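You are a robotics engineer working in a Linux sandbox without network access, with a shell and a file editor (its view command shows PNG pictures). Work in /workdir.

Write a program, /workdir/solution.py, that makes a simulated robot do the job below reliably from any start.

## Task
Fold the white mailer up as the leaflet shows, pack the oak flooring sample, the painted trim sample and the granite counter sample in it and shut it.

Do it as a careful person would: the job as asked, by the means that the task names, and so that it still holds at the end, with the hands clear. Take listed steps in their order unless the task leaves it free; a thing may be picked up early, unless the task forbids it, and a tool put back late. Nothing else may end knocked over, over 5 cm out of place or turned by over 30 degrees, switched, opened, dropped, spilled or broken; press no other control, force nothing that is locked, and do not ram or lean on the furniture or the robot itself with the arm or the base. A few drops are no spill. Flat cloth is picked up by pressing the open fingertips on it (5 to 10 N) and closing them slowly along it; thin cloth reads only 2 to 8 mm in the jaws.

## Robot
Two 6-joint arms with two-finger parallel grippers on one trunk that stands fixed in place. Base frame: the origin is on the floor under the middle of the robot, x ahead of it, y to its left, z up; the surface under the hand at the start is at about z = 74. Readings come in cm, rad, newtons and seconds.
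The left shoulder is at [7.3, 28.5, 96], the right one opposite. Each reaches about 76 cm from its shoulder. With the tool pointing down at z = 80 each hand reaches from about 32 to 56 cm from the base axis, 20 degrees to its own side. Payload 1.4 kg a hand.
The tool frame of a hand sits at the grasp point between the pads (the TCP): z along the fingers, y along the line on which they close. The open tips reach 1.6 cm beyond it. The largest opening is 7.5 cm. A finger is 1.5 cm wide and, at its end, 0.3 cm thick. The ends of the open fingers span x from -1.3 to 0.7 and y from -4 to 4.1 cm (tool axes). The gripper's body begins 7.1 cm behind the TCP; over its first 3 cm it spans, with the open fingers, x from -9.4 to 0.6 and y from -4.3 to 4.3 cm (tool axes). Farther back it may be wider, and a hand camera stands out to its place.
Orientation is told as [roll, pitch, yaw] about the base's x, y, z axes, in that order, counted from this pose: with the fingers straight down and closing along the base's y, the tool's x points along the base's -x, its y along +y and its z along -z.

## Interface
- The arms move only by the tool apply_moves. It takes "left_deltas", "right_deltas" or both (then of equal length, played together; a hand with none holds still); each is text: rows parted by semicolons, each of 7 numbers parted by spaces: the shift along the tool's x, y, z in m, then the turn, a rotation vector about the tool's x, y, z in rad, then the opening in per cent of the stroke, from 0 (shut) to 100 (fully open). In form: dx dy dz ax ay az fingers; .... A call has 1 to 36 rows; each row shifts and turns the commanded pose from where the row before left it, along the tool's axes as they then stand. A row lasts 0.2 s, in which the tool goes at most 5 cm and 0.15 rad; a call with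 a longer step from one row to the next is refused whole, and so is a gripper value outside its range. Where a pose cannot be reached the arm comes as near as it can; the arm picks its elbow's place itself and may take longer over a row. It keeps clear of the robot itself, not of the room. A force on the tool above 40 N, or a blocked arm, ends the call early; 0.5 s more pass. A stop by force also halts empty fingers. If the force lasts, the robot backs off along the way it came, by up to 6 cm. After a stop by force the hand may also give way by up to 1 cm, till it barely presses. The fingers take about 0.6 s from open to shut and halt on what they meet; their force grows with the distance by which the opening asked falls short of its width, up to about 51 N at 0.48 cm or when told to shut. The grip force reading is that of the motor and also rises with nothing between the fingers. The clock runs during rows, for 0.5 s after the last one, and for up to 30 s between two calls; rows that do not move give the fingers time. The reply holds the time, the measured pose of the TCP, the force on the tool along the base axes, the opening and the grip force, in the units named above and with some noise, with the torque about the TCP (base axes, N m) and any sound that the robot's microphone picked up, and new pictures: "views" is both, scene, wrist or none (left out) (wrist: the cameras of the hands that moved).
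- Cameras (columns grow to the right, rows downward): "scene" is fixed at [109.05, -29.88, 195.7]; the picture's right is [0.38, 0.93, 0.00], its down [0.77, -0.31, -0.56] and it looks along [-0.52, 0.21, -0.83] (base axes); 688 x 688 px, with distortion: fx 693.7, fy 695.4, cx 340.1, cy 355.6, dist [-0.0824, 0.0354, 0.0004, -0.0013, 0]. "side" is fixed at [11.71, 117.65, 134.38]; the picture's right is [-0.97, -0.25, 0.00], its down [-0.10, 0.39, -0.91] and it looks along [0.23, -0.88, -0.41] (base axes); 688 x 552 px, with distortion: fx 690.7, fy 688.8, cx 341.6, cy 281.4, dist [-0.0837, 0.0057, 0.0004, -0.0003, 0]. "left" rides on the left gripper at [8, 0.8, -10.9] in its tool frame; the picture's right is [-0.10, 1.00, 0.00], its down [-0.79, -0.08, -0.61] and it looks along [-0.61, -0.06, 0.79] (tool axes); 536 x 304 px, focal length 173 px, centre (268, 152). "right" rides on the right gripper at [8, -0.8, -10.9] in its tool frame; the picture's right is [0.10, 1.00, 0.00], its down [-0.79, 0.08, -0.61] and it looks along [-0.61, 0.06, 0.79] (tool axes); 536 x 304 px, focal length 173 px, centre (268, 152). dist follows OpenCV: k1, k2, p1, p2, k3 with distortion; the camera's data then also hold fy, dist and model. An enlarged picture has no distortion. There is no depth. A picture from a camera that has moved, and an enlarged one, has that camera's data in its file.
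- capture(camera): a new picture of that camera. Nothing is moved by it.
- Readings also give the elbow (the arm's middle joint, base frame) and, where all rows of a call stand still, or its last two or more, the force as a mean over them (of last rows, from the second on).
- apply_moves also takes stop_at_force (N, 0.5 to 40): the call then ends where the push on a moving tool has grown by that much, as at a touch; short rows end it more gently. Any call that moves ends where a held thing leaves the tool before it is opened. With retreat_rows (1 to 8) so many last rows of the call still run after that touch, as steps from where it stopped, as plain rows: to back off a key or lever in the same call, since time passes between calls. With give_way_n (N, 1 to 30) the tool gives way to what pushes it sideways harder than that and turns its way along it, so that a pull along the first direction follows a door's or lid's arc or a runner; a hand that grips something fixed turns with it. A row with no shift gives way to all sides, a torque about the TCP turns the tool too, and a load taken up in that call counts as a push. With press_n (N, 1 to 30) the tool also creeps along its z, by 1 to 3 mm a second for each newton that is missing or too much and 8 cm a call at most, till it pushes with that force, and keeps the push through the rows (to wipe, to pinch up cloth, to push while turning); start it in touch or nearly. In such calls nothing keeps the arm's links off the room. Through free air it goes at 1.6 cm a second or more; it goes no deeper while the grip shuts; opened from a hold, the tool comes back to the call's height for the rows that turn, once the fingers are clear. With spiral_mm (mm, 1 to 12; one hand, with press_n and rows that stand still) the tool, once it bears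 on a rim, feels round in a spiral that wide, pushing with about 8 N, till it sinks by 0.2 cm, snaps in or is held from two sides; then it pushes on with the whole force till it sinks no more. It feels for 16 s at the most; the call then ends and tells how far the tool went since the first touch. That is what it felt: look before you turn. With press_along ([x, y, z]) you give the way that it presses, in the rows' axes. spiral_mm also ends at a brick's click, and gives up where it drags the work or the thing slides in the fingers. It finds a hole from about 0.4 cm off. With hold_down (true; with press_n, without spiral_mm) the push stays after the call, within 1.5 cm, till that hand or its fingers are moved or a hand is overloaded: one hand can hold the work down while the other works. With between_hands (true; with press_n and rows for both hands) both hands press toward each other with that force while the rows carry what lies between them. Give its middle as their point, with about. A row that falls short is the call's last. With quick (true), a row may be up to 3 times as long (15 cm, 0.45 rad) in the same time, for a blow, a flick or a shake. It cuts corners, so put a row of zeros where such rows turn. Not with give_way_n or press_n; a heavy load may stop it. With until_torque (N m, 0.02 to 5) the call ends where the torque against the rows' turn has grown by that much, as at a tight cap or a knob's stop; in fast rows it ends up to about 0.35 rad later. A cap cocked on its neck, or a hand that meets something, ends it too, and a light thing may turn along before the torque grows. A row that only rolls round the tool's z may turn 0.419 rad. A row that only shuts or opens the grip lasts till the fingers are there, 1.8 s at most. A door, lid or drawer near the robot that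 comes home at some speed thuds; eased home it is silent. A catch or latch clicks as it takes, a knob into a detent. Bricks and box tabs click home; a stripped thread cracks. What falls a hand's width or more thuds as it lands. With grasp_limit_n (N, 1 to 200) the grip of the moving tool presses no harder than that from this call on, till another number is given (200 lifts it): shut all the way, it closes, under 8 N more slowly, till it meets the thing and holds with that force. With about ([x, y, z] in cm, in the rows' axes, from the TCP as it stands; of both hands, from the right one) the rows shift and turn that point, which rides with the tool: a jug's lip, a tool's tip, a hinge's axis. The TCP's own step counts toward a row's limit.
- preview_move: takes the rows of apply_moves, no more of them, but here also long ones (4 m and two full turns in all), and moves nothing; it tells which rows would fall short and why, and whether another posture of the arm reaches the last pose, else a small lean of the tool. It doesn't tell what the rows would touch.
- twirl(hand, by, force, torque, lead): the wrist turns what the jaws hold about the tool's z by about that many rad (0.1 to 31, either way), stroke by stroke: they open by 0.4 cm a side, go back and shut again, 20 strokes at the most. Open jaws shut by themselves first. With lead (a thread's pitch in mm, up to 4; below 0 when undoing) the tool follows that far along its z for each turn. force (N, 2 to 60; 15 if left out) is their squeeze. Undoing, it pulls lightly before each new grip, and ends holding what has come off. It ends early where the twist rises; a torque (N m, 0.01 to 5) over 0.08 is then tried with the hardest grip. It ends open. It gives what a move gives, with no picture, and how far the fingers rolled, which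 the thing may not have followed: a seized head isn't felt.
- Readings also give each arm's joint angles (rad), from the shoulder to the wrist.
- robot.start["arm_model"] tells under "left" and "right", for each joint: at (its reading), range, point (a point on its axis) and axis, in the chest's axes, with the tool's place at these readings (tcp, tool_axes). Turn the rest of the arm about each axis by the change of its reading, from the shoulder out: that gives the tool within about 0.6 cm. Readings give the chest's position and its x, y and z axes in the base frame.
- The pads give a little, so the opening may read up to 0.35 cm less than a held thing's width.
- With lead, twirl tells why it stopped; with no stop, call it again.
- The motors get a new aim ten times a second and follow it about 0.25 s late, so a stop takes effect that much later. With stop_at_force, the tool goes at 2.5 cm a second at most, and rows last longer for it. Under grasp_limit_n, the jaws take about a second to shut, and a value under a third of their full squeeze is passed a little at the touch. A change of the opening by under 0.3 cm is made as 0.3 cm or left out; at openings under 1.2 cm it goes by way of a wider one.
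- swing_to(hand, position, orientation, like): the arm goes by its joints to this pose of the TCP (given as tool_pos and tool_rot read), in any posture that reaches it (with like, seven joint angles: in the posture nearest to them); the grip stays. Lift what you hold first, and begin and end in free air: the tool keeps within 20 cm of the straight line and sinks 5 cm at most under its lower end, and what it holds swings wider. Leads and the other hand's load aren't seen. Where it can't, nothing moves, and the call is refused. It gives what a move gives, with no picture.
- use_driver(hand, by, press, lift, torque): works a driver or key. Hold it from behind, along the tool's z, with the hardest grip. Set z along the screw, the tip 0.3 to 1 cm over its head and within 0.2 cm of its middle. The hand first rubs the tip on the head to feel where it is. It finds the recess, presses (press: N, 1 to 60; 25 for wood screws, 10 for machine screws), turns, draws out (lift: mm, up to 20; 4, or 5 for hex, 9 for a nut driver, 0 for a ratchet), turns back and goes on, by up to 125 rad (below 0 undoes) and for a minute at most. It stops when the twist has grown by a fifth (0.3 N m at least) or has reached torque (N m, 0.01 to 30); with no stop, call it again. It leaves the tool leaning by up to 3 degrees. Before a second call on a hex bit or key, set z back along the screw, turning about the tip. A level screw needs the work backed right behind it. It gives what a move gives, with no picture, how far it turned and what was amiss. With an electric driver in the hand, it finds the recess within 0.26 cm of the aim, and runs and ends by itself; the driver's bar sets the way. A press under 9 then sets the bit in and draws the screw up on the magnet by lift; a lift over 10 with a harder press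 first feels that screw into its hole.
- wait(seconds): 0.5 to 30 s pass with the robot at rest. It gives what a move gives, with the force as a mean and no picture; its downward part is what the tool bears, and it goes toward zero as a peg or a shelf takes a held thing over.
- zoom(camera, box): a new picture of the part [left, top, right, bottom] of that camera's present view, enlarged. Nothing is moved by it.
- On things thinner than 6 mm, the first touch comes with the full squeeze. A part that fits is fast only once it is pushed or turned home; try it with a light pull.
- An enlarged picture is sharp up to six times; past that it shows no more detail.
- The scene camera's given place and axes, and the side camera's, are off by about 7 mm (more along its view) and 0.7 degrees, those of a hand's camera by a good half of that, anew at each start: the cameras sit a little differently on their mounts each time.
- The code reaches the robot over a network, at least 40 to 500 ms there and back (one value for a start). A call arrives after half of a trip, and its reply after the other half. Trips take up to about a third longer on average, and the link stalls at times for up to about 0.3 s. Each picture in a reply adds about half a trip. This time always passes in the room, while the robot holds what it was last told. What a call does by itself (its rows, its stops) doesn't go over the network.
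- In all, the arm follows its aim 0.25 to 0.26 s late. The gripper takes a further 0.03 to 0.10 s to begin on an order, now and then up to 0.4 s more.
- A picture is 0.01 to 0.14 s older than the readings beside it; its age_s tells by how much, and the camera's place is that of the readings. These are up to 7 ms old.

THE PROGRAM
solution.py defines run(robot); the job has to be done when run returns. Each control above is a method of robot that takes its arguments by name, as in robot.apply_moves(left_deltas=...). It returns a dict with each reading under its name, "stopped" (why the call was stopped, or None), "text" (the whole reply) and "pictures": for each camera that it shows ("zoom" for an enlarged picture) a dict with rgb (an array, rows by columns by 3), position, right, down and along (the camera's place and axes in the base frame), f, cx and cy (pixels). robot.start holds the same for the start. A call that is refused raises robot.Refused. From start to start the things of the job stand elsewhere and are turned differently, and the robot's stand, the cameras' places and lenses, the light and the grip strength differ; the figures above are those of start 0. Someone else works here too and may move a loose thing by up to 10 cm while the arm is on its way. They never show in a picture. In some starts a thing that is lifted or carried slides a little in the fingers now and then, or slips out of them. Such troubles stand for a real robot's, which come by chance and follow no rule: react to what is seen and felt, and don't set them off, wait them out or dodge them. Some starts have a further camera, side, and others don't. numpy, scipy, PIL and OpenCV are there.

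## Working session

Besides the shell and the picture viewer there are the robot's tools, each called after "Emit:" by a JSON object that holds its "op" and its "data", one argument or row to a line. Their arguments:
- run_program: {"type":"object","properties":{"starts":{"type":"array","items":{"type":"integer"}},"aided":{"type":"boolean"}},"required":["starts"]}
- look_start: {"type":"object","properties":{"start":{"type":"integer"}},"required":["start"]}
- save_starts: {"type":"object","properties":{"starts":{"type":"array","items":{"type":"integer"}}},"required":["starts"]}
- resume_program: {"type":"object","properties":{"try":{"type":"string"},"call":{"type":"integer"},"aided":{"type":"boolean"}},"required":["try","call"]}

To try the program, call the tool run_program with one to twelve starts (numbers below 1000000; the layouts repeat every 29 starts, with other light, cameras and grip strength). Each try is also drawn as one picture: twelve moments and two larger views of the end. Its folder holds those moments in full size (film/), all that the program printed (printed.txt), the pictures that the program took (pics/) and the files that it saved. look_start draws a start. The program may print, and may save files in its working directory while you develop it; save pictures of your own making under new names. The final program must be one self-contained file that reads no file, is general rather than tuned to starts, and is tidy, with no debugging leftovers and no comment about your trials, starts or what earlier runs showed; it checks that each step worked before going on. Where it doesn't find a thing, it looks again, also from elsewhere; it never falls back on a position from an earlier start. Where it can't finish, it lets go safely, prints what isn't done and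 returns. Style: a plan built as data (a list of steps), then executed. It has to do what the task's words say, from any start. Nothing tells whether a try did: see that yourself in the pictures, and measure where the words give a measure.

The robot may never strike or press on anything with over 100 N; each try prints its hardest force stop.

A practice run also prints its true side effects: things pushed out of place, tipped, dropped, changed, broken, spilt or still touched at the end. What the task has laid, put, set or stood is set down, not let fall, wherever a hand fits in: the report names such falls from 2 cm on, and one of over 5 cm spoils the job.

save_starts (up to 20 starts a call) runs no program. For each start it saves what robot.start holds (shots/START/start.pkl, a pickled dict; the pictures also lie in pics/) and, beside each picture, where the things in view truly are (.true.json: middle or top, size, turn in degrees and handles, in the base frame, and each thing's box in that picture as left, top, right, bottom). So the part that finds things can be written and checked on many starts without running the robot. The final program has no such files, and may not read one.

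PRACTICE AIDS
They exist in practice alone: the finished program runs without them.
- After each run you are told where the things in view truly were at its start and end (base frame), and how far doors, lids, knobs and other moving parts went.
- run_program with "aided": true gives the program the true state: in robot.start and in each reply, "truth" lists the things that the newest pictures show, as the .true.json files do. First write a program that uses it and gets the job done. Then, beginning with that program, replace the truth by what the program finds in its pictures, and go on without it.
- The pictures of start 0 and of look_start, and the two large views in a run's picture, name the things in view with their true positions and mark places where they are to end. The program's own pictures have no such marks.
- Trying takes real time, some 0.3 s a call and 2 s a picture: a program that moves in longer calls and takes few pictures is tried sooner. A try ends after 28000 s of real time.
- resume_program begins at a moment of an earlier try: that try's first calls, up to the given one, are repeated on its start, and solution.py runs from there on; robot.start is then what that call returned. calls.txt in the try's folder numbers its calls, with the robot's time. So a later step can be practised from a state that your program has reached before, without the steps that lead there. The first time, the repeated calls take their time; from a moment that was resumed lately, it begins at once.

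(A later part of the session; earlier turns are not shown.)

Emit:
{"op": "run_program", "data": {
  "starts": [268,269,270,271,272,273,274,275,276,277,278,279],
  "aided": false
}}

```text
start 268: the program ran to its end; ended at 604 s after 383 calls; force stops 0; side effects: none; picture: runs/077_start268/film.png
truly, at the start (base frame, cm): white mailer middle [36.2, -7.3, 74.1], turned -95.0 degrees; oak flooring sample middle [52.5, 18.7, 74.8], turned -169.0 degrees; white mailer inside top [36.6, -7.4, 74.3], turned -95.0 degrees; painted trim sample middle [49.7, -33.7, 74.8], turned -134.0 degrees; granite counter sample middle [33.1, -37.6, 74.8], turned 133.0 degrees; white mailer left front ear middle [28.5, 4.8, 74.1], turned to -0.0 degrees (shut 90.0, open 0.0); white mailer left outer wall middle [37.4, 5.5, 74.1], turned to -0.0 degrees (shut 90.0, open 0.0); white mailer front wall middle [27.3, -6.5, 74.1], turned to 0.0 degrees (shut 90.0, open 0.0); white mailer left wall top middle [37.8, 9.4, 74.1], turned to 0.0 degrees (shut 90.0, open 0.0); white mailer right wall top middle [34.6, -24.0, 74.1], turned to 0.0 degrees (shut 90.0, open 0.0); white mailer right outer wall middle [35.0, -20.2, 74.1], turned to -0.0 degrees (shut 90.0, open 0.0); white mailer right inner wall middle [34.3, -27.9, 74.1], turned to 0.0 degrees (shut 90.0, open 0.0); white mailer right front ear middle [26.4, -17.8, 74.1], turned to -0.0 degrees (shut 90.0, open 0.0); white mailer left inner wall middle [38.2, 13.2, 74.1], turned to 0.0 degrees (shut 90.0, open 0.0); white mailer right back ear middle [43.9, -19.5, 74.1], turned to 0.0 degrees (shut 90.0, open 0.0); white mailer left back ear middle [46.1, 3.2, 74.1], turned to 0.0 degrees (shut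 90.0, open 0.0)
truly, at the end (base frame, cm): white mailer middle [37.1, -0.6, 74.1], turned -96.0 degrees; oak flooring sample middle [38.1, -0.6, 75.1], turned 83.0 degrees; white mailer inside top [37.5, -0.6, 74.3], turned -96.0 degrees; painted trim sample middle [37.4, -0.7, 76.7], turned -94.0 degrees; granite counter sample middle [37.4, -0.2, 78.3], turned -95.0 degrees; white mailer left wall top middle [38.0, 8.4, 81.3], turned to 89.6 degrees (shut 90.0, open 0.0); white mailer left front ear middle [35.0, 8.7, 77.6], turned to 89.5 degrees (shut 90.0, open 0.0); white mailer right wall top middle [36.2, -9.6, 81.3], turned to 89.5 degrees (shut 90.0, open 0.0); white mailer left outer wall middle [38.1, 8.7, 77.7], turned to 89.6 degrees (shut 90.0, open 0.0); white mailer right front ear middle [33.2, -9.3, 77.6], turned to 89.5 degrees (shut 90.0, open 0.0); white mailer right outer wall middle [36.2, -9.9, 77.7], turned to 89.6 degrees (shut 90.0, open 0.0); white mailer left inner wall middle [38.0, 8.0, 77.8], turned to 89.8 degrees (shut 90.0, open 0.0); white mailer left lid wing middle [38.1, 7.6, 78.4], turned to 89.2 degrees (shut 90.0, open 0.0); white mailer right inner wall middle [36.3, -9.2, 77.8], turned to 89.9 degrees (shut 90.0, open 0.0); white mailer right lid wing middle [36.5, -8.6, 78.4], turned to 94.5 degrees (shut 90.0, open 0.0); white mailer right back ear middle [39.1, -9.9, 77.5], turned to 89.5 degrees (shut 90.0, open 0.0)
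truly, parts that move: white mailer left front ear turns from 90 (shut) to 0 (open) degrees: -0 at the start, -70.7 to 90 on the way, 89.5 at the end; white mailer left outer wall turns from 90 (shut) to 0 (open) degrees: -0 at the start, -0 to 90.3 on the way, 89.6 at the end; white mailer front wall turns from 90 (shut) to 0 (open) degrees: 0 at the start, 0 to 159 on the way, 89.3 at the end; white mailer left wall top turns from 90 (shut) to 0 (open) degrees: 0 at the start, 0 to 99.4 on the way, 89.6 at the end; white mailer right wall top turns from 90 (shut) to 0 (open) degrees: 0 at the start, 0 to 90.9 on the way, 89.5 at the end; white mailer right outer wall turns from 90 (shut) to 0 (open) degrees: -0 at the start, -4.4 to 90.4 on the way, 89.6 at the end; white mailer right inner wall turns from 90 (shut) to 0 (open) degrees: 0 at the start, 0 to 130.3 on the way, 89.9 at the end; white mailer right front ear turns from 90 (shut) to 0 (open) degrees: -0 at the start, -70.7 to 90 on the way, 89.5 at the end
The mailer is folded, packed and shut.

start 269: the program ran to its end; ended at 582 s after 384 calls; force stops 0; side effects: none; picture: runs/077_start269/film.png
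truly, at the start (base frame, cm): white mailer middle [27.7, 2.4, 74.1], turned -118.0 degrees; oak flooring sample middle [26.4, 42.6, 74.8], turned 142.0 degrees; white mailer inside top [28.1, 2.2, 74.3], turned -118.0 degrees; painted trim sample middle [42.1, -40.4, 74.8], turned -79.0 degrees; granite counter sample middle [26.7, -29.1, 74.8], turned 31.0 degrees; white mailer right lid wing middle [38.2, -15.5, 74.1], turned to 0.0 degrees (shut 90.0, open 0.0); white mailer left outer wall middle [33.8, 13.7, 74.1], turned to -0.0 degrees (shut 90.0, open 0.0); white mailer left back ear middle [40.9, 8.3, 74.1], turned to 0.0 degrees (shut 90.0, open 0.0); white mailer right back ear middle [30.1, -11.8, 74.1], turned to 0.0 degrees (shut 90.0, open 0.0); white mailer left wall top middle [35.6, 17.2, 74.1], turned to 0.0 degrees (shut 90.0, open 0.0); white mailer back wall middle [35.6, -1.9, 74.1], turned to -0.0 degrees (shut 90.0, open 0.0); white mailer left front ear middle [25.3, 16.6, 74.1], turned to -0.0 degrees (shut 90.0, open 0.0); white mailer front wall middle [19.9, 6.6, 74.1], turned to 0.0 degrees (shut 90.0, open 0.0); white mailer left inner wall middle [37.4, 20.5, 74.1], turned to 0.0 degrees (shut 90.0, open 0.0); white mailer lid middle [43.4, -6.0, 74.1], turned to -0.0 degrees (shut 90.0, open 0.0); white mailer left lid wing middle [48.4, 3.6, 74.1], turned to 0.0 degrees (shut 90.0, open 0.0)
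truly, at the end (base frame, cm): white mailer middle [38.4, 0.2, 74.1], turned -92.0 degrees; oak flooring sample middle [39.0, 0.2, 75.1], turned 87.0 degrees; white mailer inside top [38.8, 0.2, 74.3], turned -92.0 degrees; painted trim sample middle [38.9, 0.7, 76.7], turned 86.0 degrees; granite counter sample middle [38.8, 0.6, 78.3], turned 89.0 degrees; white mailer left wall top middle [38.8, 9.2, 81.3], turned to 85.2 degrees (shut 90.0, open 0.0); white mailer right wall top middle [38.0, -8.8, 81.3], turned to 87.1 degrees (shut 90.0, open 0.0); white mailer left front ear middle [35.7, 9.4, 77.6], turned to 89.5 degrees (shut 90.0, open 0.0); white mailer right front ear middle [34.9, -8.6, 77.6], turned to 89.5 degrees (shut 90.0, open 0.0); white mailer left outer wall middle [38.8, 9.6, 77.7], turned to 89.6 degrees (shut 90.0, open 0.0); white mailer right outer wall middle [38.0, -9.1, 77.7], turned to 89.6 degrees (shut 90.0, open 0.0); white mailer left inner wall middle [38.7, 8.9, 77.8], turned to 94.2 degrees (shut 90.0, open 0.0); white mailer right inner wall middle [38.0, -8.4, 77.8], turned to 92.3 degrees (shut 90.0, open 0.0); white mailer left lid wing middle [38.9, 8.2, 78.4], turned to 94.0 degrees (shut 90.0, open 0.0); white mailer right lid wing middle [38.2, -7.8, 78.4], turned to 93.8 degrees (shut 90.0, open 0.0); white mailer right back ear middle [40.9, -8.9, 77.5], turned to 89.5 degrees (shut 90.0, open 0.0)
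truly, parts that move: white mailer right lid wing turns from 90 (shut) to 0 (open) degrees: 0 at the start, -1.5 to 172 on the way, 93.8 at the end; white mailer left outer wall turns from 90 (shut) to 0 (open) degrees: -0 at the start, -0 to 90.4 on the way, 89.6 at the end; white mailer left back ear turns from 90 (shut) to 0 (open) degrees: 0 at the start, 0 to 90.9 on the way, 89.5 at the end; white mailer right back ear turns from 90 (shut) to 0 (open) degrees: 0 at the start, 0 to 92.1 on the way, 89.5 at the end; white mailer left wall top turns from 90 (shut) to 0 (open) degrees: 0 at the start, 0 to 86.5 on the way, 85.2 at the end; white mailer back wall turns from 90 (shut) to 0 (open) degrees: -0 at the start, -0.2 to 91.1 on the way, 91 at the end; white mailer left front ear turns from 90 (shut) to 0 (open) degrees: -0 at the start, -70 to 90 on the way, 89.5 at the end; white mailer front wall turns from 90 (shut) to 0 (open) degrees: 0 at the start, 0 to 158.8 on the way, 89.3 at the end
The mailer is folded, packed and shut.

start 270: the program ran to its end; ended at 592 s after 403 calls; force stops 0; side effects: none; picture: runs/077_start270/film.png
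truly, at the start (base frame, cm): white mailer middle [42.3, -3.1, 74.1], turned -82.0 degrees; oak flooring sample middle [51.7, 42.6, 74.8], turned 155.0 degrees; white mailer inside top [42.7, -3.1, 74.3], turned -82.0 degrees; painted trim sample middle [63.4, -22.9, 74.8], turned -78.0 degrees; granite counter sample middle [66.3, -35.2, 74.8], turned -69.0 degrees; white mailer left front ear middle [32.0, 7.0, 74.1], turned to -0.0 degrees (shut 90.0, open 0.0); white mailer front wall middle [33.4, -4.3, 74.1], turned to -0.0 degrees (shut 90.0, open 0.0); white mailer left outer wall middle [40.6, 9.7, 74.1], turned to -0.0 degrees (shut 90.0, open 0.0); white mailer left wall top middle [40.0, 13.5, 74.1], turned to 0.0 degrees (shut 90.0, open 0.0); white mailer left inner wall middle [39.5, 17.3, 74.1], turned to 0.0 degrees (shut 90.0, open 0.0); white mailer left back ear middle [49.5, 9.3, 74.1], turned to 0.0 degrees (shut 90.0, open 0.0); white mailer right front ear middle [35.1, -15.6, 74.1], turned to -0.0 degrees (shut 90.0, open 0.0); white mailer back wall middle [51.2, -1.9, 74.1], turned to -0.0 degrees (shut 90.0, open 0.0); white mailer right outer wall middle [44.0, -15.9, 74.1], turned to -0.0 degrees (shut 90.0, open 0.0); white mailer right wall top middle [44.5, -19.8, 74.1], turned to 0.0 degrees (shut 90.0, open 0.0); white mailer right inner wall middle [45.0, -23.6, 74.1], turned to 0.0 degrees (shut 90.0, open 0.0)
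truly, at the end (base frame, cm): white mailer middle [38.6, 1.5, 74.1], turned -88.0 degrees; oak flooring sample middle [39.5, 1.9, 75.1], turned 90.0 degrees; white mailer inside top [39.0, 1.5, 74.3], turned -88.0 degrees; painted trim sample middle [39.1, 1.5, 76.7], turned 92.0 degrees; granite counter sample middle [38.9, 1.3, 78.3], turned 92.0 degrees; white mailer left wall top middle [38.3, 10.5, 81.3], turned to 86.0 degrees (shut 90.0, open 0.0); white mailer right wall top middle [38.8, -7.5, 81.2], turned to 90.5 degrees (shut 90.0, open 0.0); white mailer left front ear middle [35.3, 10.4, 77.6], turned to 89.5 degrees (shut 90.0, open 0.0); white mailer right front ear middle [35.8, -7.6, 77.6], turned to 89.5 degrees (shut 90.0, open 0.0); white mailer left outer wall middle [38.3, 10.9, 77.7], turned to 89.6 degrees (shut 90.0, open 0.0); white mailer right outer wall middle [38.8, -7.8, 77.7], turned to 89.6 degrees (shut 90.0, open 0.0); white mailer left inner wall middle [38.3, 10.2, 77.8], turned to 93.4 degrees (shut 90.0, open 0.0); white mailer left lid wing middle [38.5, 9.6, 78.4], turned to 91.9 degrees (shut 90.0, open 0.0); white mailer right inner wall middle [38.8, -7.1, 77.8], turned to 88.9 degrees (shut 90.0, open 0.0); white mailer right lid wing middle [39.0, -6.5, 78.4], turned to 94.4 degrees (shut 90.0, open 0.0); white mailer left back ear middle [41.2, 10.6, 77.5], turned to 89.5 degrees (shut 90.0, open 0.0)
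truly, parts that move: white mailer left front ear turns from 90 (shut) to 0 (open) degrees: -0 at the start, -72.4 to 90 on the way, 89.5 at the end; white mailer front wall turns from 90 (shut) to 0 (open) degrees: -0 at the start, -0 to 159.6 on the way, 89.3 at the end; white mailer left outer wall turns from 90 (shut) to 0 (open) degrees: -0 at the start, -0 to 90.4 on the way, 89.6 at the end; white mailer left wall top turns from 90 (shut) to 0 (open) degrees: 0 at the start, 0 to 87.6 on the way, 86 at the end; white mailer left inner wall turns from 90 (shut) to 0 (open) degrees: 0 at the start, 0 to 132.9 on the way, 93.4 at the end; white mailer left back ear turns from 90 (shut) to 0 (open) degrees: 0 at the start, 0 to 90.9 on the way, 89.5 at the end; white mailer right front ear turns from 90 (shut) to 0 (open) degrees: -0 at the start, -72.4 to 90 on the way, 89.5 at the end; white mailer back wall turns from 90 (shut) to 0 (open) degrees: -0 at the start, -0 to 91.1 on the way, 91 at the end
The mailer is folded, packed and shut.

start 271: the program ran to its end; ended at 580 s after 376 calls; force stops 0; side effects: none; picture: runs/077_start271/film.png
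truly, at the start (base frame, cm): white mailer middle [38.4, -13.7, 74.1], turned -88.0 degrees; oak flooring sample middle [52.5, 15.6, 74.8], turned -79.0 degrees; white mailer inside top [38.8, -13.7, 74.3], turned -88.0 degrees; painted trim sample middle [54.6, -34.8, 74.8], turned -42.0 degrees; granite counter sample middle [47.5, -46.1, 74.8], turned 2.0 degrees; white mailer right front ear middle [30.0, -25.3, 74.1], turned to -0.0 degrees (shut 90.0, open 0.0); white mailer right wall top middle [38.9, -30.5, 74.1], turned to 0.0 degrees (shut 90.0, open 0.0); white mailer right inner wall middle [39.0, -34.3, 74.1], turned to 0.0 degrees (shut 90.0, open 0.0); white mailer right outer wall middle [38.8, -26.6, 74.1], turned to -0.0 degrees (shut 90.0, open 0.0); white mailer left front ear middle [29.3, -2.6, 74.1], turned to -0.0 degrees (shut 90.0, open 0.0); white mailer left wall top middle [37.9, 3.1, 74.1], turned to 0.0 degrees (shut 90.0, open 0.0); white mailer left outer wall middle [38.0, -0.8, 74.1], turned to -0.0 degrees (shut 90.0, open 0.0); white mailer left inner wall middle [37.8, 6.9, 74.1], turned to 0.0 degrees (shut 90.0, open 0.0); white mailer right back ear middle [47.6, -24.8, 74.1], turned to 0.0 degrees (shut 90.0, open 0.0); white mailer front wall middle [29.5, -14.0, 74.1], turned to 0.0 degrees (shut 90.0, open 0.0); white mailer left back ear middle [46.9, -2.0, 74.1], turned to 0.0 degrees (shut 90.0, open 0.0)
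truly, at the end (base frame, cm): white mailer middle [37.9, 0.8, 74.1], turned -92.0 degrees; oak flooring sample middle [38.9, 1.2, 75.1], turned 89.0 degrees; white mailer inside top [38.3, 0.8, 74.3], turned -92.0 degrees; painted trim sample middle [38.7, 1.2, 76.7], turned 87.0 degrees; granite counter sample middle [38.6, 0.6, 78.3], turned 87.0 degrees; white mailer left wall top middle [38.1, 9.8, 81.3], turned to 89.4 degrees (shut 90.0, open 0.0); white mailer right wall top middle [37.6, -8.2, 81.3], turned to 89.7 degrees (shut 90.0, open 0.0); white mailer left front ear middle [35.1, 9.9, 77.6], turned to 89.5 degrees (shut 90.0, open 0.0); white mailer right front ear middle [34.6, -8.1, 77.6], turned to 89.5 degrees (shut 90.0, open 0.0); white mailer left outer wall middle [38.1, 10.1, 77.7], turned to 89.6 degrees (shut 90.0, open 0.0); white mailer right outer wall middle [37.6, -8.5, 77.7], turned to 89.6 degrees (shut 90.0, open 0.0); white mailer left inner wall middle [38.1, 9.4, 77.8], turned to 90.0 degrees (shut 90.0, open 0.0); white mailer right inner wall middle [37.6, -7.8, 77.8], turned to 89.8 degrees (shut 90.0, open 0.0); white mailer left lid wing middle [38.3, 8.7, 78.4], turned to 95.8 degrees (shut 90.0, open 0.0); white mailer right lid wing middle [37.8, -7.2, 78.4], turned to 94.0 degrees (shut 90.0, open 0.0); white mailer right back ear middle [40.6, -8.3, 77.5], turned to 89.5 degrees (shut 90.0, open 0.0)
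truly, parts that move: white mailer right front ear turns from 90 (shut) to 0 (open) degrees: -0 at the start, -71.9 to 90 on the way, 89.5 at the end; white mailer right wall top turns from 90 (shut) to 0 (open) degrees: 0 at the start, 0 to 98.4 on the way, 89.7 at the end; white mailer right inner wall turns from 90 (shut) to 0 (open) degrees: 0 at the start, 0 to 106.4 on the way, 89.8 at the end; white mailer right outer wall turns from 90 (shut) to 0 (open) degrees: -0 at the start, -2.6 to 90.3 on the way, 89.6 at the end; white mailer left front ear turns from 90 (shut) to 0 (open) degrees: -0 at the start, -71.9 to 89.9 on the way, 89.5 at the end; white mailer left wall top turns from 90 (shut) to 0 (open) degrees: 0 at the start, 0 to 90.9 on the way, 89.4 at the end; white mailer left outer wall turns from 90 (shut) to 0 (open) degrees: -0 at the start, -0 to 90.4 on the way, 89.6 at the end; white mailer left inner wall turns from 90 (shut) to 0 (open) degrees: 0 at the start, 0 to 131.7 on the way, 90 at the end
The mailer is folded, packed and shut.

start 272: the program ran to its end; ended at 545 s after 375 calls; force stops 0; side effects: none; picture: runs/077_start272/film.png
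truly, at the start (base frame, cm): white mailer middle [42.4, -3.4, 74.1], turned -101.0 degrees; oak flooring sample middle [57.6, 37.0, 74.8], turned -24.0 degrees; white mailer inside top [42.8, -3.5, 74.3], turned -101.0 degrees; painted trim sample middle [72.6, -24.2, 74.8], turned 117.0 degrees; granite counter sample middle [46.4, -35.6, 74.8], turned -72.0 degrees; white mailer right front ear middle [31.5, -12.9, 74.1], turned to -0.0 degrees (shut 90.0, open 0.0); white mailer left front ear middle [36.0, 9.4, 74.1], turned to -0.0 degrees (shut 90.0, open 0.0); white mailer right wall top middle [39.1, -19.9, 74.1], turned to 0.0 degrees (shut 90.0, open 0.0); white mailer right inner wall middle [38.4, -23.7, 74.1], turned to 0.0 degrees (shut 90.0, open 0.0); white mailer right outer wall middle [39.9, -16.1, 74.1], turned to -0.0 degrees (shut 90.0, open 0.0); white mailer front wall middle [33.6, -1.7, 74.1], turned to -0.0 degrees (shut 90.0, open 0.0); white mailer left outer wall middle [44.9, 9.2, 74.1], turned to -0.0 degrees (shut 90.0, open 0.0); white mailer left wall top middle [45.6, 13.0, 74.1], turned to 0.0 degrees (shut 90.0, open 0.0); white mailer right back ear middle [48.8, -16.3, 74.1], turned to 0.0 degrees (shut 90.0, open 0.0); white mailer left inner wall middle [46.4, 16.8, 74.1], turned to 0.0 degrees (shut 90.0, open 0.0); white mailer back wall middle [51.2, -5.2, 74.1], turned to -0.0 degrees (shut 90.0, open 0.0)
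truly, at the end (base frame, cm): white mailer middle [38.2, 1.2, 74.1], turned -98.0 degrees; oak flooring sample middle [39.4, 1.2, 75.1], turned -97.0 degrees; white mailer inside top [38.6, 1.2, 74.3], turned -98.0 degrees; painted trim sample middle [38.6, 1.0, 76.7], turned -96.0 degrees; granite counter sample middle [38.7, 1.7, 78.3], turned 86.0 degrees; white mailer right wall top middle [37.0, -7.7, 81.3], turned to 90.0 degrees (shut 90.0, open 0.0); white mailer left front ear middle [36.4, 10.6, 77.6], turned to 89.5 degrees (shut 90.0, open 0.0); white mailer left wall top middle [39.4, 10.2, 81.3], turned to 88.6 degrees (shut 90.0, open 0.0); white mailer right front ear middle [34.0, -7.3, 77.6], turned to 89.5 degrees (shut 90.0, open 0.0); white mailer right outer wall middle [37.0, -8.0, 77.7], turned to 89.6 degrees (shut 90.0, open 0.0); white mailer right inner wall middle [37.1, -7.3, 77.8], turned to 89.4 degrees (shut 90.0, open 0.0); white mailer left outer wall middle [39.4, 10.5, 77.7], turned to 89.6 degrees (shut 90.0, open 0.0); white mailer right lid wing middle [37.3, -6.7, 78.4], turned to 94.6 degrees (shut 90.0, open 0.0); white mailer right back ear middle [39.9, -8.1, 77.5], turned to 89.5 degrees (shut 90.0, open 0.0); white mailer left inner wall middle [39.3, 9.8, 77.8], turned to 90.8 degrees (shut 90.0, open 0.0); white mailer left lid wing middle [39.5, 9.4, 78.4], turned to 89.2 degrees (shut 90.0, open 0.0)
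truly, parts that move: white mailer right front ear turns from 90 (shut) to 0 (open) degrees: -0 at the start, -22 to 90.3 on the way, 89.5 at the end; white mailer left front ear turns from 90 (shut) to 0 (open) degrees: -0 at the start, -22 to 90 on the way, 89.5 at the end; white mailer right wall top turns from 90 (shut) to 0 (open) degrees: 0 at the start, 0 to 99.1 on the way, 90 at the end; white mailer right inner wall turns from 90 (shut) to 0 (open) degrees: 0 at the start, 0 to 107.5 on the way, 89.4 at the end; white mailer right outer wall turns from 90 (shut) to 0 (open) degrees: -0 at the start, -0.7 to 90.3 on the way, 89.6 at the end; white mailer front wall turns from 90 (shut) to 0 (open) degrees: -0 at the start, -0 to 144.9 on the way, 89.3 at the end; white mailer left outer wall turns from 90 (shut) to 0 (open) degrees: -0 at the start, -0 to 90.4 on the way, 89.6 at the end; white mailer left wall top turns from 90 (shut) to 0 (open) degrees: 0 at the start, 0 to 89.7 on the way, 88.6 at the end
The mailer is folded, packed and shut.

start 273: the program ran to its end; ended at 527 s after 388 calls; force stops 0; side effects: none; picture: runs/077_start273/film.png
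truly, at the start (base frame, cm): white mailer middle [43.0, -4.9, 74.1], turned -72.0 degrees; oak flooring sample middle [50.7, 34.4, 74.8], turned -176.0 degrees; white mailer inside top [43.4, -4.8, 74.3], turned -72.0 degrees; painted trim sample middle [67.7, -20.8, 74.8], turned 141.0 degrees; granite counter sample middle [55.3, -44.1, 74.8], turned -49.0 degrees; white mailer left front ear middle [31.2, 3.3, 74.1], turned to -0.0 degrees (shut 90.0, open 0.0); white mailer left wall top middle [37.9, 11.1, 74.1], turned to 0.0 degrees (shut 90.0, open 0.0); white mailer left outer wall middle [39.1, 7.4, 74.1], turned to -0.0 degrees (shut 90.0, open 0.0); white mailer left inner wall middle [36.8, 14.7, 74.1], turned to 0.0 degrees (shut 90.0, open 0.0); white mailer right front ear middle [38.1, -18.4, 74.1], turned to -0.0 degrees (shut 90.0, open 0.0); white mailer front wall middle [34.5, -7.6, 74.1], turned to 0.0 degrees (shut 90.0, open 0.0); white mailer right outer wall middle [47.0, -17.2, 74.1], turned to -0.0 degrees (shut 90.0, open 0.0); white mailer right wall top middle [48.1, -20.9, 74.1], turned to 0.0 degrees (shut 90.0, open 0.0); white mailer right inner wall middle [49.3, -24.5, 74.1], turned to 0.0 degrees (shut 90.0, open 0.0); white mailer left back ear middle [48.0, 8.6, 74.1], turned to 0.0 degrees (shut 90.0, open 0.0); white mailer back wall middle [51.6, -2.2, 74.1], turned to -0.0 degrees (shut 90.0, open 0.0)
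truly, at the end (base frame, cm): white mailer middle [38.8, 0.5, 74.1], turned -95.0 degrees; oak flooring sample middle [39.7, 0.5, 75.1], turned 86.0 degrees; white mailer inside top [39.2, 0.5, 74.3], turned -95.0 degrees; painted trim sample middle [39.1, 0.1, 76.7], turned -95.0 degrees; granite counter sample middle [39.2, 0.5, 78.3], turned 85.0 degrees; white mailer left wall top middle [39.6, 9.5, 81.3], turned to 89.6 degrees (shut 90.0, open 0.0); white mailer left front ear middle [36.6, 9.8, 77.6], turned to 89.5 degrees (shut 90.0, open 0.0); white mailer right wall top middle [38.0, -8.5, 81.3], turned to 84.3 degrees (shut 90.0, open 0.0); white mailer left outer wall middle [39.6, 9.8, 77.7], turned to 89.6 degrees (shut 90.0, open 0.0); white mailer right front ear middle [35.0, -8.2, 77.6], turned to 89.5 degrees (shut 90.0, open 0.0); white mailer right outer wall middle [38.0, -8.8, 77.7], turned to 89.6 degrees (shut 90.0, open 0.0); white mailer left inner wall middle [39.6, 9.1, 77.8], turned to 89.9 degrees (shut 90.0, open 0.0); white mailer left lid wing middle [39.7, 8.6, 78.4], turned to 92.9 degrees (shut 90.0, open 0.0); white mailer right inner wall middle [38.1, -8.1, 77.8], turned to 95.1 degrees (shut 90.0, open 0.0); white mailer right lid wing middle [38.3, -7.5, 78.4], turned to 93.4 degrees (shut 90.0, open 0.0); white mailer right back ear middle [40.9, -8.7, 77.5], turned to 89.5 degrees (shut 90.0, open 0.0)
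truly, parts that move: white mailer left front ear turns from 90 (shut) to 0 (open) degrees: -0 at the start, -28.3 to 92.4 on the way, 89.5 at the end; white mailer left wall top turns from 90 (shut) to 0 (open) degrees: 0 at the start, 0 to 90.9 on the way, 89.6 at the end; white mailer left outer wall turns from 90 (shut) to 0 (open) degrees: -0 at the start, -0 to 90.4 on the way, 89.6 at the end; white mailer left inner wall turns from 90 (shut) to 0 (open) degrees: 0 at the start, 0 to 132.5 on the way, 89.9 at the end; white mailer right front ear turns from 90 (shut) to 0 (open) degrees: -0 at the start, -28.3 to 90 on the way, 89.5 at the end; white mailer front wall turns from 90 (shut) to 0 (open) degrees: 0 at the start, 0 to 147.4 on the way, 89.3 at the end; white mailer right outer wall turns from 90 (shut) to 0 (open) degrees: -0 at the start, -3.5 to 90.4 on the way, 89.6 at the end; white mailer right wall top turns from 90 (shut) to 0 (open) degrees: 0 at the start, 0 to 85.5 on the way, 84.3 at the end
The mailer is folded, packed and shut.

start 274: the program ran to its end; ended at 711 s after 418 calls; force stops 0; side effects: none; picture: runs/077_start274/film.png
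truly, at the start (base frame, cm): white mailer middle [39.1, -1.0, 74.1], turned -127.0 degrees; oak flooring sample middle [34.0, 29.0, 74.8], turned 166.0 degrees; white mailer inside top [39.4, -1.3, 74.3], turned -127.0 degrees; painted trim sample middle [47.8, -38.5, 74.8], turned 176.0 degrees; granite counter sample middle [30.4, -37.1, 74.8], turned 25.0 degrees; white mailer front wall middle [32.0, 4.4, 74.1], turned to 0.0 degrees (shut 90.0, open 0.0); white mailer right front ear middle [25.2, -4.7, 74.1], turned to -0.0 degrees (shut 90.0, open 0.0); white mailer right inner wall middle [26.6, -17.4, 74.1], turned to 0.0 degrees (shut 90.0, open 0.0); white mailer right wall top middle [28.9, -14.3, 74.1], turned to 0.0 degrees (shut 90.0, open 0.0); white mailer right back ear middle [39.2, -15.4, 74.1], turned to 0.0 degrees (shut 90.0, open 0.0); white mailer left front ear middle [39.0, 13.4, 74.1], turned to -0.0 degrees (shut 90.0, open 0.0); white mailer right outer wall middle [31.2, -11.3, 74.1], turned to -0.0 degrees (shut 90.0, open 0.0); white mailer right lid wing middle [46.6, -20.4, 74.1], turned to 0.0 degrees (shut 90.0, open 0.0); white mailer left outer wall middle [46.9, 9.2, 74.1], turned to -0.0 degrees (shut 90.0, open 0.0); white mailer back wall middle [46.2, -6.5, 74.1], turned to -0.0 degrees (shut 90.0, open 0.0); white mailer left wall top middle [49.3, 12.3, 74.1], turned to 0.0 degrees (shut 90.0, open 0.0)
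truly, at the end (base frame, cm): white mailer middle [38.3, 0.2, 74.1], turned -94.0 degrees; oak flooring sample middle [39.1, 1.0, 75.1], turned 87.0 degrees; white mailer inside top [38.7, 0.2, 74.3], turned -94.0 degrees; painted trim sample middle [38.6, 0.2, 76.7], turned -94.0 degrees; granite counter sample middle [38.9, 0.1, 78.3], turned 88.0 degrees; white mailer left wall top middle [38.9, 9.2, 81.2], turned to 91.0 degrees (shut 90.0, open 0.0); white mailer left front ear middle [35.8, 9.4, 77.6], turned to 89.5 degrees (shut 90.0, open 0.0); white mailer right wall top middle [37.7, -8.8, 81.3], turned to 88.6 degrees (shut 90.0, open 0.0); white mailer left outer wall middle [38.9, 9.5, 77.7], turned to 89.6 degrees (shut 90.0, open 0.0); white mailer right front ear middle [34.7, -8.6, 77.6], turned to 89.5 degrees (shut 90.0, open 0.0); white mailer right outer wall middle [37.7, -9.1, 77.7], turned to 89.6 degrees (shut 90.0, open 0.0); white mailer left inner wall middle [38.8, 8.8, 77.7], turned to 88.5 degrees (shut 90.0, open 0.0); white mailer left lid wing middle [39.0, 8.1, 78.4], turned to 95.9 degrees (shut 90.0, open 0.0); white mailer right inner wall middle [37.7, -8.4, 77.8], turned to 90.9 degrees (shut 90.0, open 0.0); white mailer right lid wing middle [38.0, -7.8, 78.4], turned to 93.9 degrees (shut 90.0, open 0.0); white mailer right back ear middle [40.6, -9.0, 77.5], turned to 89.5 degrees (shut 90.0, open 0.0)
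truly, parts that move: white mailer front wall turns from 90 (shut) to 0 (open) degrees: 0 at the start, 0 to 159.6 on the way, 89.3 at the end; white mailer right front ear turns from 90 (shut) to 0 (open) degrees: -0 at the start, -72.6 to 90 on the way, 89.5 at the end; white mailer right inner wall turns from 90 (shut) to 0 (open) degrees: 0 at the start, 0 to 130.2 on the way, 90.9 at the end; white mailer right wall top turns from 90 (shut) to 0 (open) degrees: 0 at the start, 0 to 89.8 on the way, 88.6 at the end; white mailer right back ear turns from 90 (shut) to 0 (open) degrees: 0 at the start, 0 to 91.3 on the way, 89.5 at the end; white mailer left front ear turns from 90 (shut) to 0 (open) degrees: -0 at the start, -72.6 to 90 on the way, 89.5 at the end; white mailer right outer wall turns from 90 (shut) to 0 (open) degrees: -0 at the start, -5.2 to 90.4 on the way, 89.6 at the end; white mailer right lid wing turns from 90 (shut) to 0 (open) degrees: 0 at the start, -1.2 to 172 on the way, 93.9 at the end
The mailer is folded, packed and shut.

start 275: the program ran to its end; ended at 509 s after 394 calls; force stops 0; side effects: none; picture: runs/077_start275/film.png
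truly, at the start (base frame, cm): white mailer middle [41.3, 10.7, 74.1], turned -101.0 degrees; oak flooring sample middle [39.4, 47.0, 74.8], turned 150.0 degrees; white mailer inside top [41.7, 10.6, 74.3], turned -101.0 degrees; painted trim sample middle [64.0, -12.5, 74.8], turned -4.0 degrees; granite counter sample middle [44.6, -21.1, 74.8], turned 40.0 degrees; white mailer left front ear middle [34.8, 23.5, 74.1], turned to -0.0 degrees (shut 90.0, open 0.0); white mailer right inner wall middle [37.4, -9.6, 74.1], turned to 0.0 degrees (shut 90.0, open 0.0); white mailer right wall top middle [38.1, -5.8, 74.1], turned to 0.0 degrees (shut 90.0, open 0.0); white mailer left outer wall middle [43.7, 23.3, 74.1], turned to -0.0 degrees (shut 90.0, open 0.0); white mailer right outer wall middle [38.8, -2.0, 74.1], turned to -0.0 degrees (shut 90.0, open 0.0); white mailer left wall top middle [44.4, 27.2, 74.1], turned to 0.0 degrees (shut 90.0, open 0.0); white mailer right front ear middle [30.5, 1.2, 74.1], turned to -0.0 degrees (shut 90.0, open 0.0); white mailer left inner wall middle [45.2, 30.9, 74.1], turned to 0.0 degrees (shut 90.0, open 0.0); white mailer front wall middle [32.5, 12.4, 74.1], turned to -0.0 degrees (shut 90.0, open 0.0); white mailer right back ear middle [47.8, -2.2, 74.1], turned to 0.0 degrees (shut 90.0, open 0.0); white mailer left back ear middle [52.1, 20.2, 74.1], turned to 0.0 degrees (shut 90.0, open 0.0)
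truly, at the end (base frame, cm): white mailer middle [39.0, 1.2, 74.1], turned -93.0 degrees; oak flooring sample middle [39.8, 1.8, 75.1], turned 87.0 degrees; white mailer inside top [39.4, 1.1, 74.3], turned -93.0 degrees; painted trim sample middle [39.2, 0.9, 76.7], turned 86.0 degrees; granite counter sample middle [39.0, 1.6, 78.3], turned 87.0 degrees; white mailer right wall top middle [38.5, -7.8, 81.3], turned to 84.5 degrees (shut 90.0, open 0.0); white mailer left wall top middle [39.4, 10.2, 81.3], turned to 87.8 degrees (shut 90.0, open 0.0); white mailer left front ear middle [36.4, 10.3, 77.6], turned to 89.5 degrees (shut 90.0, open 0.0); white mailer right front ear middle [35.5, -7.7, 77.6], turned to 89.5 degrees (shut 90.0, open 0.0); white mailer right outer wall middle [38.5, -8.2, 77.7], turned to 89.6 degrees (shut 90.0, open 0.0); white mailer left outer wall middle [39.4, 10.5, 77.7], turned to 89.6 degrees (shut 90.0, open 0.0); white mailer right inner wall middle [38.5, -7.5, 77.8], turned to 94.9 degrees (shut 90.0, open 0.0); white mailer left inner wall middle [39.4, 9.8, 77.8], turned to 91.6 degrees (shut 90.0, open 0.0); white mailer right lid wing middle [38.8, -6.8, 78.4], turned to 96.0 degrees (shut 90.0, open 0.0); white mailer left lid wing middle [39.5, 9.1, 78.4], turned to 95.3 degrees (shut 90.0, open 0.0); white mailer right back ear middle [41.4, -8.0, 77.5], turned to 89.5 degrees (shut 90.0, open 0.0)
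truly, parts that move: white mailer left front ear turns from 90 (shut) to 0 (open) degrees: -0 at the start, -72.9 to 90 on the way, 89.5 at the end; white mailer right inner wall turns from 90 (shut) to 0 (open) degrees: 0 at the start, 0 to 133 on the way, 94.9 at the end; white mailer right wall top turns from 90 (shut) to 0 (open) degrees: 0 at the start, 0 to 85.8 on the way, 84.5 at the end; white mailer left outer wall turns from 90 (shut) to 0 (open) degrees: -0 at the start, -0 to 90.4 on the way, 89.6 at the end; white mailer right outer wall turns from 90 (shut) to 0 (open) degrees: -0 at the start, -5.4 to 90.4 on the way, 89.6 at the end; white mailer left wall top turns from 90 (shut) to 0 (open) degrees: 0 at the start, 0 to 89.2 on the way, 87.8 at the end; white mailer right front ear turns from 90 (shut) to 0 (open) degrees: -0 at the start, -72.9 to 90 on the way, 89.5 at the end; white mailer left inner wall turns from 90 (shut) to 0 (open) degrees: 0 at the start, 0 to 131.5 on the way, 91.6 at the end
The mailer is folded, packed and shut.

start 276: the program ran to its end; ended at 570 s after 405 calls; force stops 0; side effects: none; picture: runs/077_start276/film.png
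truly, at the start (base frame, cm): white mailer middle [27.5, -10.3, 74.2], turned -116.0 degrees; oak flooring sample middle [33.6, 34.5, 74.8], turned 88.0 degrees; white mailer inside top [27.9, -10.5, 74.3], turned -116.0 degrees; painted trim sample middle [46.0, -38.3, 74.8], turned -61.0 degrees; granite counter sample middle [26.5, -33.5, 74.8], turned 166.0 degrees; white mailer left front ear middle [24.6, 3.8, 74.2], turned to -0.0 degrees (shut 90.0, open 0.0); white mailer left outer wall middle [33.2, 1.3, 74.1], turned to -0.0 degrees (shut 90.0, open 0.0); white mailer right back ear middle [30.4, -24.4, 74.1], turned to 0.0 degrees (shut 90.0, open 0.0); white mailer left wall top middle [34.9, 4.8, 74.1], turned to 0.0 degrees (shut 90.0, open 0.0); white mailer right wall top middle [20.1, -25.4, 74.1], turned to 0.0 degrees (shut 90.0, open 0.0); white mailer right outer wall middle [21.8, -21.9, 74.2], turned to -0.0 degrees (shut 90.0, open 0.0); white mailer right inner wall middle [18.5, -28.8, 74.1], turned to 0.0 degrees (shut 90.0, open 0.0); white mailer left inner wall middle [36.6, 8.2, 74.1], turned to 0.0 degrees (shut 90.0, open 0.0); white mailer right lid wing middle [38.6, -27.8, 74.2], turned to 0.0 degrees (shut 90.0, open 0.0); white mailer front wall middle [19.5, -6.4, 74.2], turned to 0.0 degrees (shut 90.0, open 0.0); white mailer left back ear middle [40.4, -3.9, 74.1], turned to 0.0 degrees (shut 90.0, open 0.0)
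truly, at the end (base frame, cm): white mailer middle [39.3, -3.0, 74.1], turned -94.0 degrees; oak flooring sample middle [40.1, -3.0, 75.1], turned -93.0 degrees; white mailer inside top [39.7, -3.1, 74.3], turned -94.0 degrees; painted trim sample middle [39.9, -3.1, 76.7], turned 86.0 degrees; granite counter sample middle [40.0, -3.1, 78.3], turned -95.0 degrees; white mailer left wall top middle [40.0, 6.0, 81.3], turned to 87.1 degrees (shut 90.0, open 0.0); white mailer right wall top middle [38.6, -12.0, 81.3], turned to 89.6 degrees (shut 90.0, open 0.0); white mailer left front ear middle [37.0, 6.2, 77.6], turned to 89.5 degrees (shut 90.0, open 0.0); white mailer right front ear middle [35.5, -11.8, 77.6], turned to 89.5 degrees (shut 90.0, open 0.0); white mailer right outer wall middle [38.5, -12.4, 77.7], turned to 89.6 degrees (shut 90.0, open 0.0); white mailer left outer wall middle [40.0, 6.3, 77.7], turned to 89.6 degrees (shut 90.0, open 0.0); white mailer left inner wall middle [40.0, 5.6, 77.8], turned to 92.3 degrees (shut 90.0, open 0.0); white mailer right inner wall middle [38.6, -11.6, 77.8], turned to 89.8 degrees (shut 90.0, open 0.0); white mailer right lid wing middle [38.8, -11.1, 78.4], turned to 92.4 degrees (shut 90.0, open 0.0); white mailer left lid wing middle [40.1, 4.9, 78.4], turned to 93.9 degrees (shut 90.0, open 0.0); white mailer right back ear middle [41.5, -12.2, 77.5], turned to 89.5 degrees (shut 90.0, open 0.0)
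truly, parts that move: white mailer left front ear turns from 90 (shut) to 0 (open) degrees: -0 at the start, -71.4 to 90.1 on the way, 89.5 at the end; white mailer left outer wall turns from 90 (shut) to 0 (open) degrees: -0 at the start, -0 to 90.4 on the way, 89.6 at the end; white mailer right back ear turns from 90 (shut) to 0 (open) degrees: 0 at the start, 0 to 92.6 on the way, 89.5 at the end; white mailer left wall top turns from 90 (shut) to 0 (open) degrees: 0 at the start, 0 to 88.5 on the way, 87.1 at the end; white mailer right wall top turns from 90 (shut) to 0 (open) degrees: 0 at the start, 0 to 90.9 on the way, 89.6 at the end; white mailer right outer wall turns from 90 (shut) to 0 (open) degrees: -0 at the start, -7.2 to 90.4 on the way, 89.6 at the end; white mailer right inner wall turns from 90 (shut) to 0 (open) degrees: 0 at the start, 0 to 131.7 on the way, 89.8 at the end; white mailer left inner wall turns from 90 (shut) to 0 (open) degrees: 0 at the start, 0 to 132.3 on the way, 92.3 at the end
The mailer is folded, packed and shut.

start 277: the program ran to its end; ended at 627 s after 369 calls; force stops 0; side effects: none; picture: runs/077_start277/film.png
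truly, at the start (base frame, cm): white mailer middle [44.5, 0.7, 74.1], turned -103.0 degrees; oak flooring sample middle [55.9, 37.4, 74.8], turned -149.0 degrees; white mailer inside top [44.9, 0.6, 74.3], turned -103.0 degrees; painted trim sample middle [55.5, -35.0, 74.8], turned 136.0 degrees; granite counter sample middle [68.4, -23.4, 74.8], turned 175.0 degrees; white mailer left front ear middle [38.5, 13.8, 74.1], turned to -0.0 degrees (shut 90.0, open 0.0); white mailer front wall middle [35.8, 2.7, 74.1], turned to 0.0 degrees (shut 90.0, open 0.0); white mailer left outer wall middle [47.4, 13.3, 74.1], turned to -0.0 degrees (shut 90.0, open 0.0); white mailer left wall top middle [48.3, 17.1, 74.1], turned to 0.0 degrees (shut 90.0, open 0.0); white mailer left inner wall middle [49.2, 20.8, 74.1], turned to 0.0 degrees (shut 90.0, open 0.0); white mailer right front ear middle [33.4, -8.4, 74.1], turned to -0.0 degrees (shut 90.0, open 0.0); white mailer left back ear middle [55.7, 9.8, 74.1], turned to 0.0 degrees (shut 90.0, open 0.0); white mailer back wall middle [53.3, -1.3, 74.1], turned to -0.0 degrees (shut 90.0, open 0.0); white mailer right outer wall middle [41.6, -11.8, 74.1], turned to -0.0 degrees (shut 90.0, open 0.0); white mailer right wall top middle [40.8, -15.6, 74.1], turned to 0.0 degrees (shut 90.0, open 0.0); white mailer right back ear middle [50.6, -12.3, 74.1], turned to 0.0 degrees (shut 90.0, open 0.0)
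truly, at the end (base frame, cm): white mailer middle [39.1, 0.6, 74.1], turned -94.0 degrees; oak flooring sample middle [39.9, 0.5, 75.1], turned 85.0 degrees; white mailer inside top [39.5, 0.5, 74.3], turned -94.0 degrees; painted trim sample middle [39.4, 0.2, 76.7], turned -98.0 degrees; granite counter sample middle [39.1, 1.6, 78.3], turned -95.0 degrees; white mailer right wall top middle [38.5, -8.4, 81.3], turned to 88.6 degrees (shut 90.0, open 0.0); white mailer left wall top middle [39.8, 9.6, 81.3], turned to 84.6 degrees (shut 90.0, open 0.0); white mailer left front ear middle [36.8, 9.8, 77.6], turned to 89.5 degrees (shut 90.0, open 0.0); white mailer right front ear middle [35.4, -8.2, 77.6], turned to 89.5 degrees (shut 90.0, open 0.0); white mailer right outer wall middle [38.4, -8.8, 77.7], turned to 89.6 degrees (shut 90.0, open 0.0); white mailer left outer wall middle [39.8, 9.9, 77.7], turned to 89.6 degrees (shut 90.0, open 0.0); white mailer right inner wall middle [38.5, -8.0, 77.8], turned to 90.8 degrees (shut 90.0, open 0.0); white mailer left inner wall middle [39.8, 9.2, 77.8], turned to 94.8 degrees (shut 90.0, open 0.0); white mailer right lid wing middle [38.7, -7.4, 78.4], turned to 94.2 degrees (shut 90.0, open 0.0); white mailer left lid wing middle [39.9, 8.5, 78.4], turned to 94.1 degrees (shut 90.0, open 0.0); white mailer right back ear middle [41.4, -8.6, 77.5], turned to 89.5 degrees (shut 90.0, open 0.0)
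truly, parts that move: white mailer left front ear turns from 90 (shut) to 0 (open) degrees: -0 at the start, -72.7 to 90 on the way, 89.5 at the end; white mailer front wall turns from 90 (shut) to 0 (open) degrees: 0 at the start, 0 to 159.6 on the way, 89.3 at the end; white mailer left outer wall turns from 90 (shut) to 0 (open) degrees: -0 at the start, -0 to 90.4 on the way, 89.6 at the end; white mailer left wall top turns from 90 (shut) to 0 (open) degrees: 0 at the start, 0 to 85.8 on the way, 84.6 at the end; white mailer left inner wall turns from 90 (shut) to 0 (open) degrees: 0 at the start, 0 to 132.2 on the way, 94.8 at the end; white mailer right front ear turns from 90 (shut) to 0 (open) degrees: -0 at the start, -72.7 to 90 on the way, 89.5 at the end; white mailer left back ear turns from 90 (shut) to 0 (open) degrees: 0 at the start, 0 to 90.9 on the way, 89.5 at the end; white mailer back wall turns from 90 (shut) to 0 (open) degrees: -0 at the start, -0.3 to 91.1 on the way, 91 at the end
The mailer is folded, packed and shut.

start 278: the program ran to its end; ended at 616 s after 369 calls; force stops 0; side effects: none; picture: runs/077_start278/film.png
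truly, at the start (base frame, cm): white mailer middle [42.9, -3.2, 74.1], turned -88.0 degrees; oak flooring sample middle [37.0, 31.7, 74.8], turned -17.0 degrees; white mailer inside top [43.3, -3.2, 74.3], turned -88.0 degrees; painted trim sample middle [42.6, -41.2, 74.8], turned -92.0 degrees; granite counter sample middle [56.5, -27.8, 74.8], turned -4.0 degrees; white mailer right front ear middle [34.6, -15.0, 74.1], turned to -0.0 degrees (shut 90.0, open 0.0); white mailer left front ear middle [33.6, 7.8, 74.1], turned to -0.0 degrees (shut 90.0, open 0.0); white mailer right wall top middle [43.6, -20.0, 74.1], turned to 0.0 degrees (shut 90.0, open 0.0); white mailer right outer wall middle [43.4, -16.1, 74.1], turned to -0.0 degrees (shut 90.0, open 0.0); white mailer right inner wall middle [43.8, -23.8, 74.1], turned to 0.0 degrees (shut 90.0, open 0.0); white mailer front wall middle [34.0, -3.6, 74.1], turned to 0.0 degrees (shut 90.0, open 0.0); white mailer left outer wall middle [42.3, 9.7, 74.1], turned to -0.0 degrees (shut 90.0, open 0.0); white mailer left wall top middle [42.1, 13.6, 74.1], turned to 0.0 degrees (shut 90.0, open 0.0); white mailer right back ear middle [52.2, -14.2, 74.1], turned to 0.0 degrees (shut 90.0, open 0.0); white mailer left inner wall middle [42.0, 17.4, 74.1], turned to 0.0 degrees (shut 90.0, open 0.0); white mailer back wall middle [51.8, -2.8, 74.1], turned to -0.0 degrees (shut 90.0, open 0.0)
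truly, at the end (base frame, cm): white mailer middle [38.5, 0.7, 74.1], turned -93.0 degrees; oak flooring sample middle [39.4, 1.1, 75.1], turned -93.0 degrees; white mailer inside top [38.9, 0.7, 74.3], turned -93.0 degrees; painted trim sample middle [39.0, 1.2, 76.7], turned 84.0 degrees; granite counter sample middle [39.5, 1.3, 78.3], turned 85.0 degrees; white mailer right wall top middle [38.1, -8.3, 81.3], turned to 89.0 degrees (shut 90.0, open 0.0); white mailer left wall top middle [38.9, 9.7, 81.3], turned to 85.0 degrees (shut 90.0, open 0.0); white mailer right front ear middle [35.0, -8.1, 77.6], turned to 89.5 degrees (shut 90.0, open 0.0); white mailer left front ear middle [35.8, 9.9, 77.6], turned to 89.5 degrees (shut 90.0, open 0.0); white mailer right outer wall middle [38.0, -8.6, 77.7], turned to 89.6 degrees (shut 90.0, open 0.0); white mailer right inner wall middle [38.1, -7.9, 77.8], turned to 90.4 degrees (shut 90.0, open 0.0); white mailer left outer wall middle [38.9, 10.1, 77.7], turned to 89.6 degrees (shut 90.0, open 0.0); white mailer right lid wing middle [38.3, -7.2, 78.4], turned to 95.4 degrees (shut 90.0, open 0.0); white mailer left inner wall middle [38.9, 9.3, 77.8], turned to 94.4 degrees (shut 90.0, open 0.0); white mailer right back ear middle [41.0, -8.4, 77.5], turned to 89.5 degrees (shut 90.0, open 0.0); white mailer left lid wing middle [39.0, 8.8, 78.4], turned to 93.0 degrees (shut 90.0, open 0.0)
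truly, parts that move: white mailer right front ear turns from 90 (shut) to 0 (open) degrees: -0 at the start, -74.5 to 90 on the way, 89.5 at the end; white mailer left front ear turns from 90 (shut) to 0 (open) degrees: -0 at the start, -74.5 to 90 on the way, 89.5 at the end; white mailer right wall top turns from 90 (shut) to 0 (open) degrees: 0 at the start, 0 to 98 on the way, 89 at the end; white mailer right outer wall turns from 90 (shut) to 0 (open) degrees: -0 at the start, -2.2 to 90.3 on the way, 89.6 at the end; white mailer right inner wall turns from 90 (shut) to 0 (open) degrees: 0 at the start, 0 to 109.7 on the way, 90.4 at the end; white mailer front wall turns from 90 (shut) to 0 (open) degrees: 0 at the start, 0 to 160.2 on the way, 89.3 at the end; white mailer left outer wall turns from 90 (shut) to 0 (open) degrees: -0 at the start, -0 to 90.4 on the way, 89.6 at the end; white mailer left wall top turns from 90 (shut) to 0 (open) degrees: 0 at the start, 0 to 86.4 on the way, 85 at the end
The mailer is folded, packed and shut.

start 279: the program ran to its end; ended at 589 s after 387 calls; force stops 0; side effects: none; picture: runs/077_start279/film.png
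truly, at the start (base frame, cm): white mailer middle [44.2, -13.9, 74.1], turned -96.0 degrees; oak flooring sample middle [46.8, 24.6, 74.8], turned 150.0 degrees; white mailer inside top [44.6, -13.9, 74.3], turned -96.0 degrees; painted trim sample middle [60.8, -42.1, 74.8], turned -74.0 degrees; granite counter sample middle [48.0, -50.6, 74.8], turned -129.0 degrees; white mailer right front ear middle [34.2, -24.2, 74.1], turned to -0.0 degrees (shut 90.0, open 0.0); white mailer left front ear middle [36.7, -1.6, 74.1], turned to -0.0 degrees (shut 90.0, open 0.0); white mailer front wall middle [35.4, -12.9, 74.1], turned to 0.0 degrees (shut 90.0, open 0.0); white mailer right wall top middle [42.4, -30.6, 74.1], turned to 0.0 degrees (shut 90.0, open 0.0); white mailer right outer wall middle [42.8, -26.7, 74.1], turned to -0.0 degrees (shut 90.0, open 0.0); white mailer right inner wall middle [42.0, -34.3, 74.1], turned to 0.0 degrees (shut 90.0, open 0.0); white mailer left outer wall middle [45.6, -1.0, 74.1], turned to -0.0 degrees (shut 90.0, open 0.0); white mailer left wall top middle [46.0, 2.8, 74.1], turned to 0.0 degrees (shut 90.0, open 0.0); white mailer left inner wall middle [46.4, 6.6, 74.1], turned to 0.0 degrees (shut 90.0, open 0.0); white mailer right back ear middle [51.8, -26.1, 74.1], turned to 0.0 degrees (shut 90.0, open 0.0); white mailer left back ear middle [54.2, -3.5, 74.1], turned to 0.0 degrees (shut 90.0, open 0.0)
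truly, at the end (base frame, cm): white mailer middle [39.0, 1.3, 74.1], turned -87.0 degrees; oak flooring sample middle [39.9, 1.8, 75.1], turned 93.0 degrees; white mailer inside top [39.4, 1.3, 74.3], turned -87.0 degrees; painted trim sample middle [39.6, 0.8, 76.7], turned 91.0 degrees; granite counter sample middle [39.7, 1.1, 78.3], turned -87.0 degrees; white mailer left wall top middle [38.5, 10.3, 81.3], turned to 89.5 degrees (shut 90.0, open 0.0); white mailer right wall top middle [39.5, -7.7, 81.3], turned to 89.4 degrees (shut 90.0, open 0.0); white mailer left front ear middle [35.5, 10.1, 77.6], turned to 89.5 degrees (shut 90.0, open 0.0); white mailer right front ear middle [36.5, -7.9, 77.6], turned to 89.5 degrees (shut 90.0, open 0.0); white mailer left outer wall middle [38.5, 10.7, 77.7], turned to 89.6 degrees (shut 90.0, open 0.0); white mailer left inner wall middle [38.6, 9.9, 77.8], turned to 89.9 degrees (shut 90.0, open 0.0); white mailer right outer wall middle [39.6, -8.0, 77.7], turned to 89.6 degrees (shut 90.0, open 0.0); white mailer left lid wing middle [38.8, 9.3, 78.4], turned to 95.6 degrees (shut 90.0, open 0.0); white mailer right inner wall middle [39.5, -7.3, 77.8], turned to 90.0 degrees (shut 90.0, open 0.0); white mailer left back ear middle [41.5, 10.5, 77.5], turned to 89.5 degrees (shut 90.0, open 0.0); white mailer right lid wing middle [39.7, -6.6, 78.4], turned to 95.3 degrees (shut 90.0, open 0.0)
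truly, parts that move: white mailer right front ear turns from 90 (shut) to 0 (open) degrees: -0 at the start, -72.3 to 90.1 on the way, 89.5 at the end; white mailer left front ear turns from 90 (shut) to 0 (open) degrees: -0 at the start, -72.3 to 90 on the way, 89.5 at the end; white mailer front wall turns from 90 (shut) to 0 (open) degrees: 0 at the start, 0 to 159.5 on the way, 89.3 at the end; white mailer right wall top turns from 90 (shut) to 0 (open) degrees: 0 at the start, 0 to 90.5 on the way, 89.4 at the end; white mailer right outer wall turns from 90 (shut) to 0 (open) degrees: -0 at the start, -4.1 to 90.4 on the way, 89.6 at the end; white mailer right inner wall turns from 90 (shut) to 0 (open) degrees: 0 at the start, 0 to 132 on the way, 90 at the end; white mailer left outer wall turns from 90 (shut) to 0 (open) degrees: -0 at the start, -0 to 90.4 on the way, 89.6 at the end; white mailer left wall top turns from 90 (shut) to 0 (open) degrees: 0 at the start, 0 to 90.6 on the way, 89.5 at the end
The mailer is folded, packed and shut.
```

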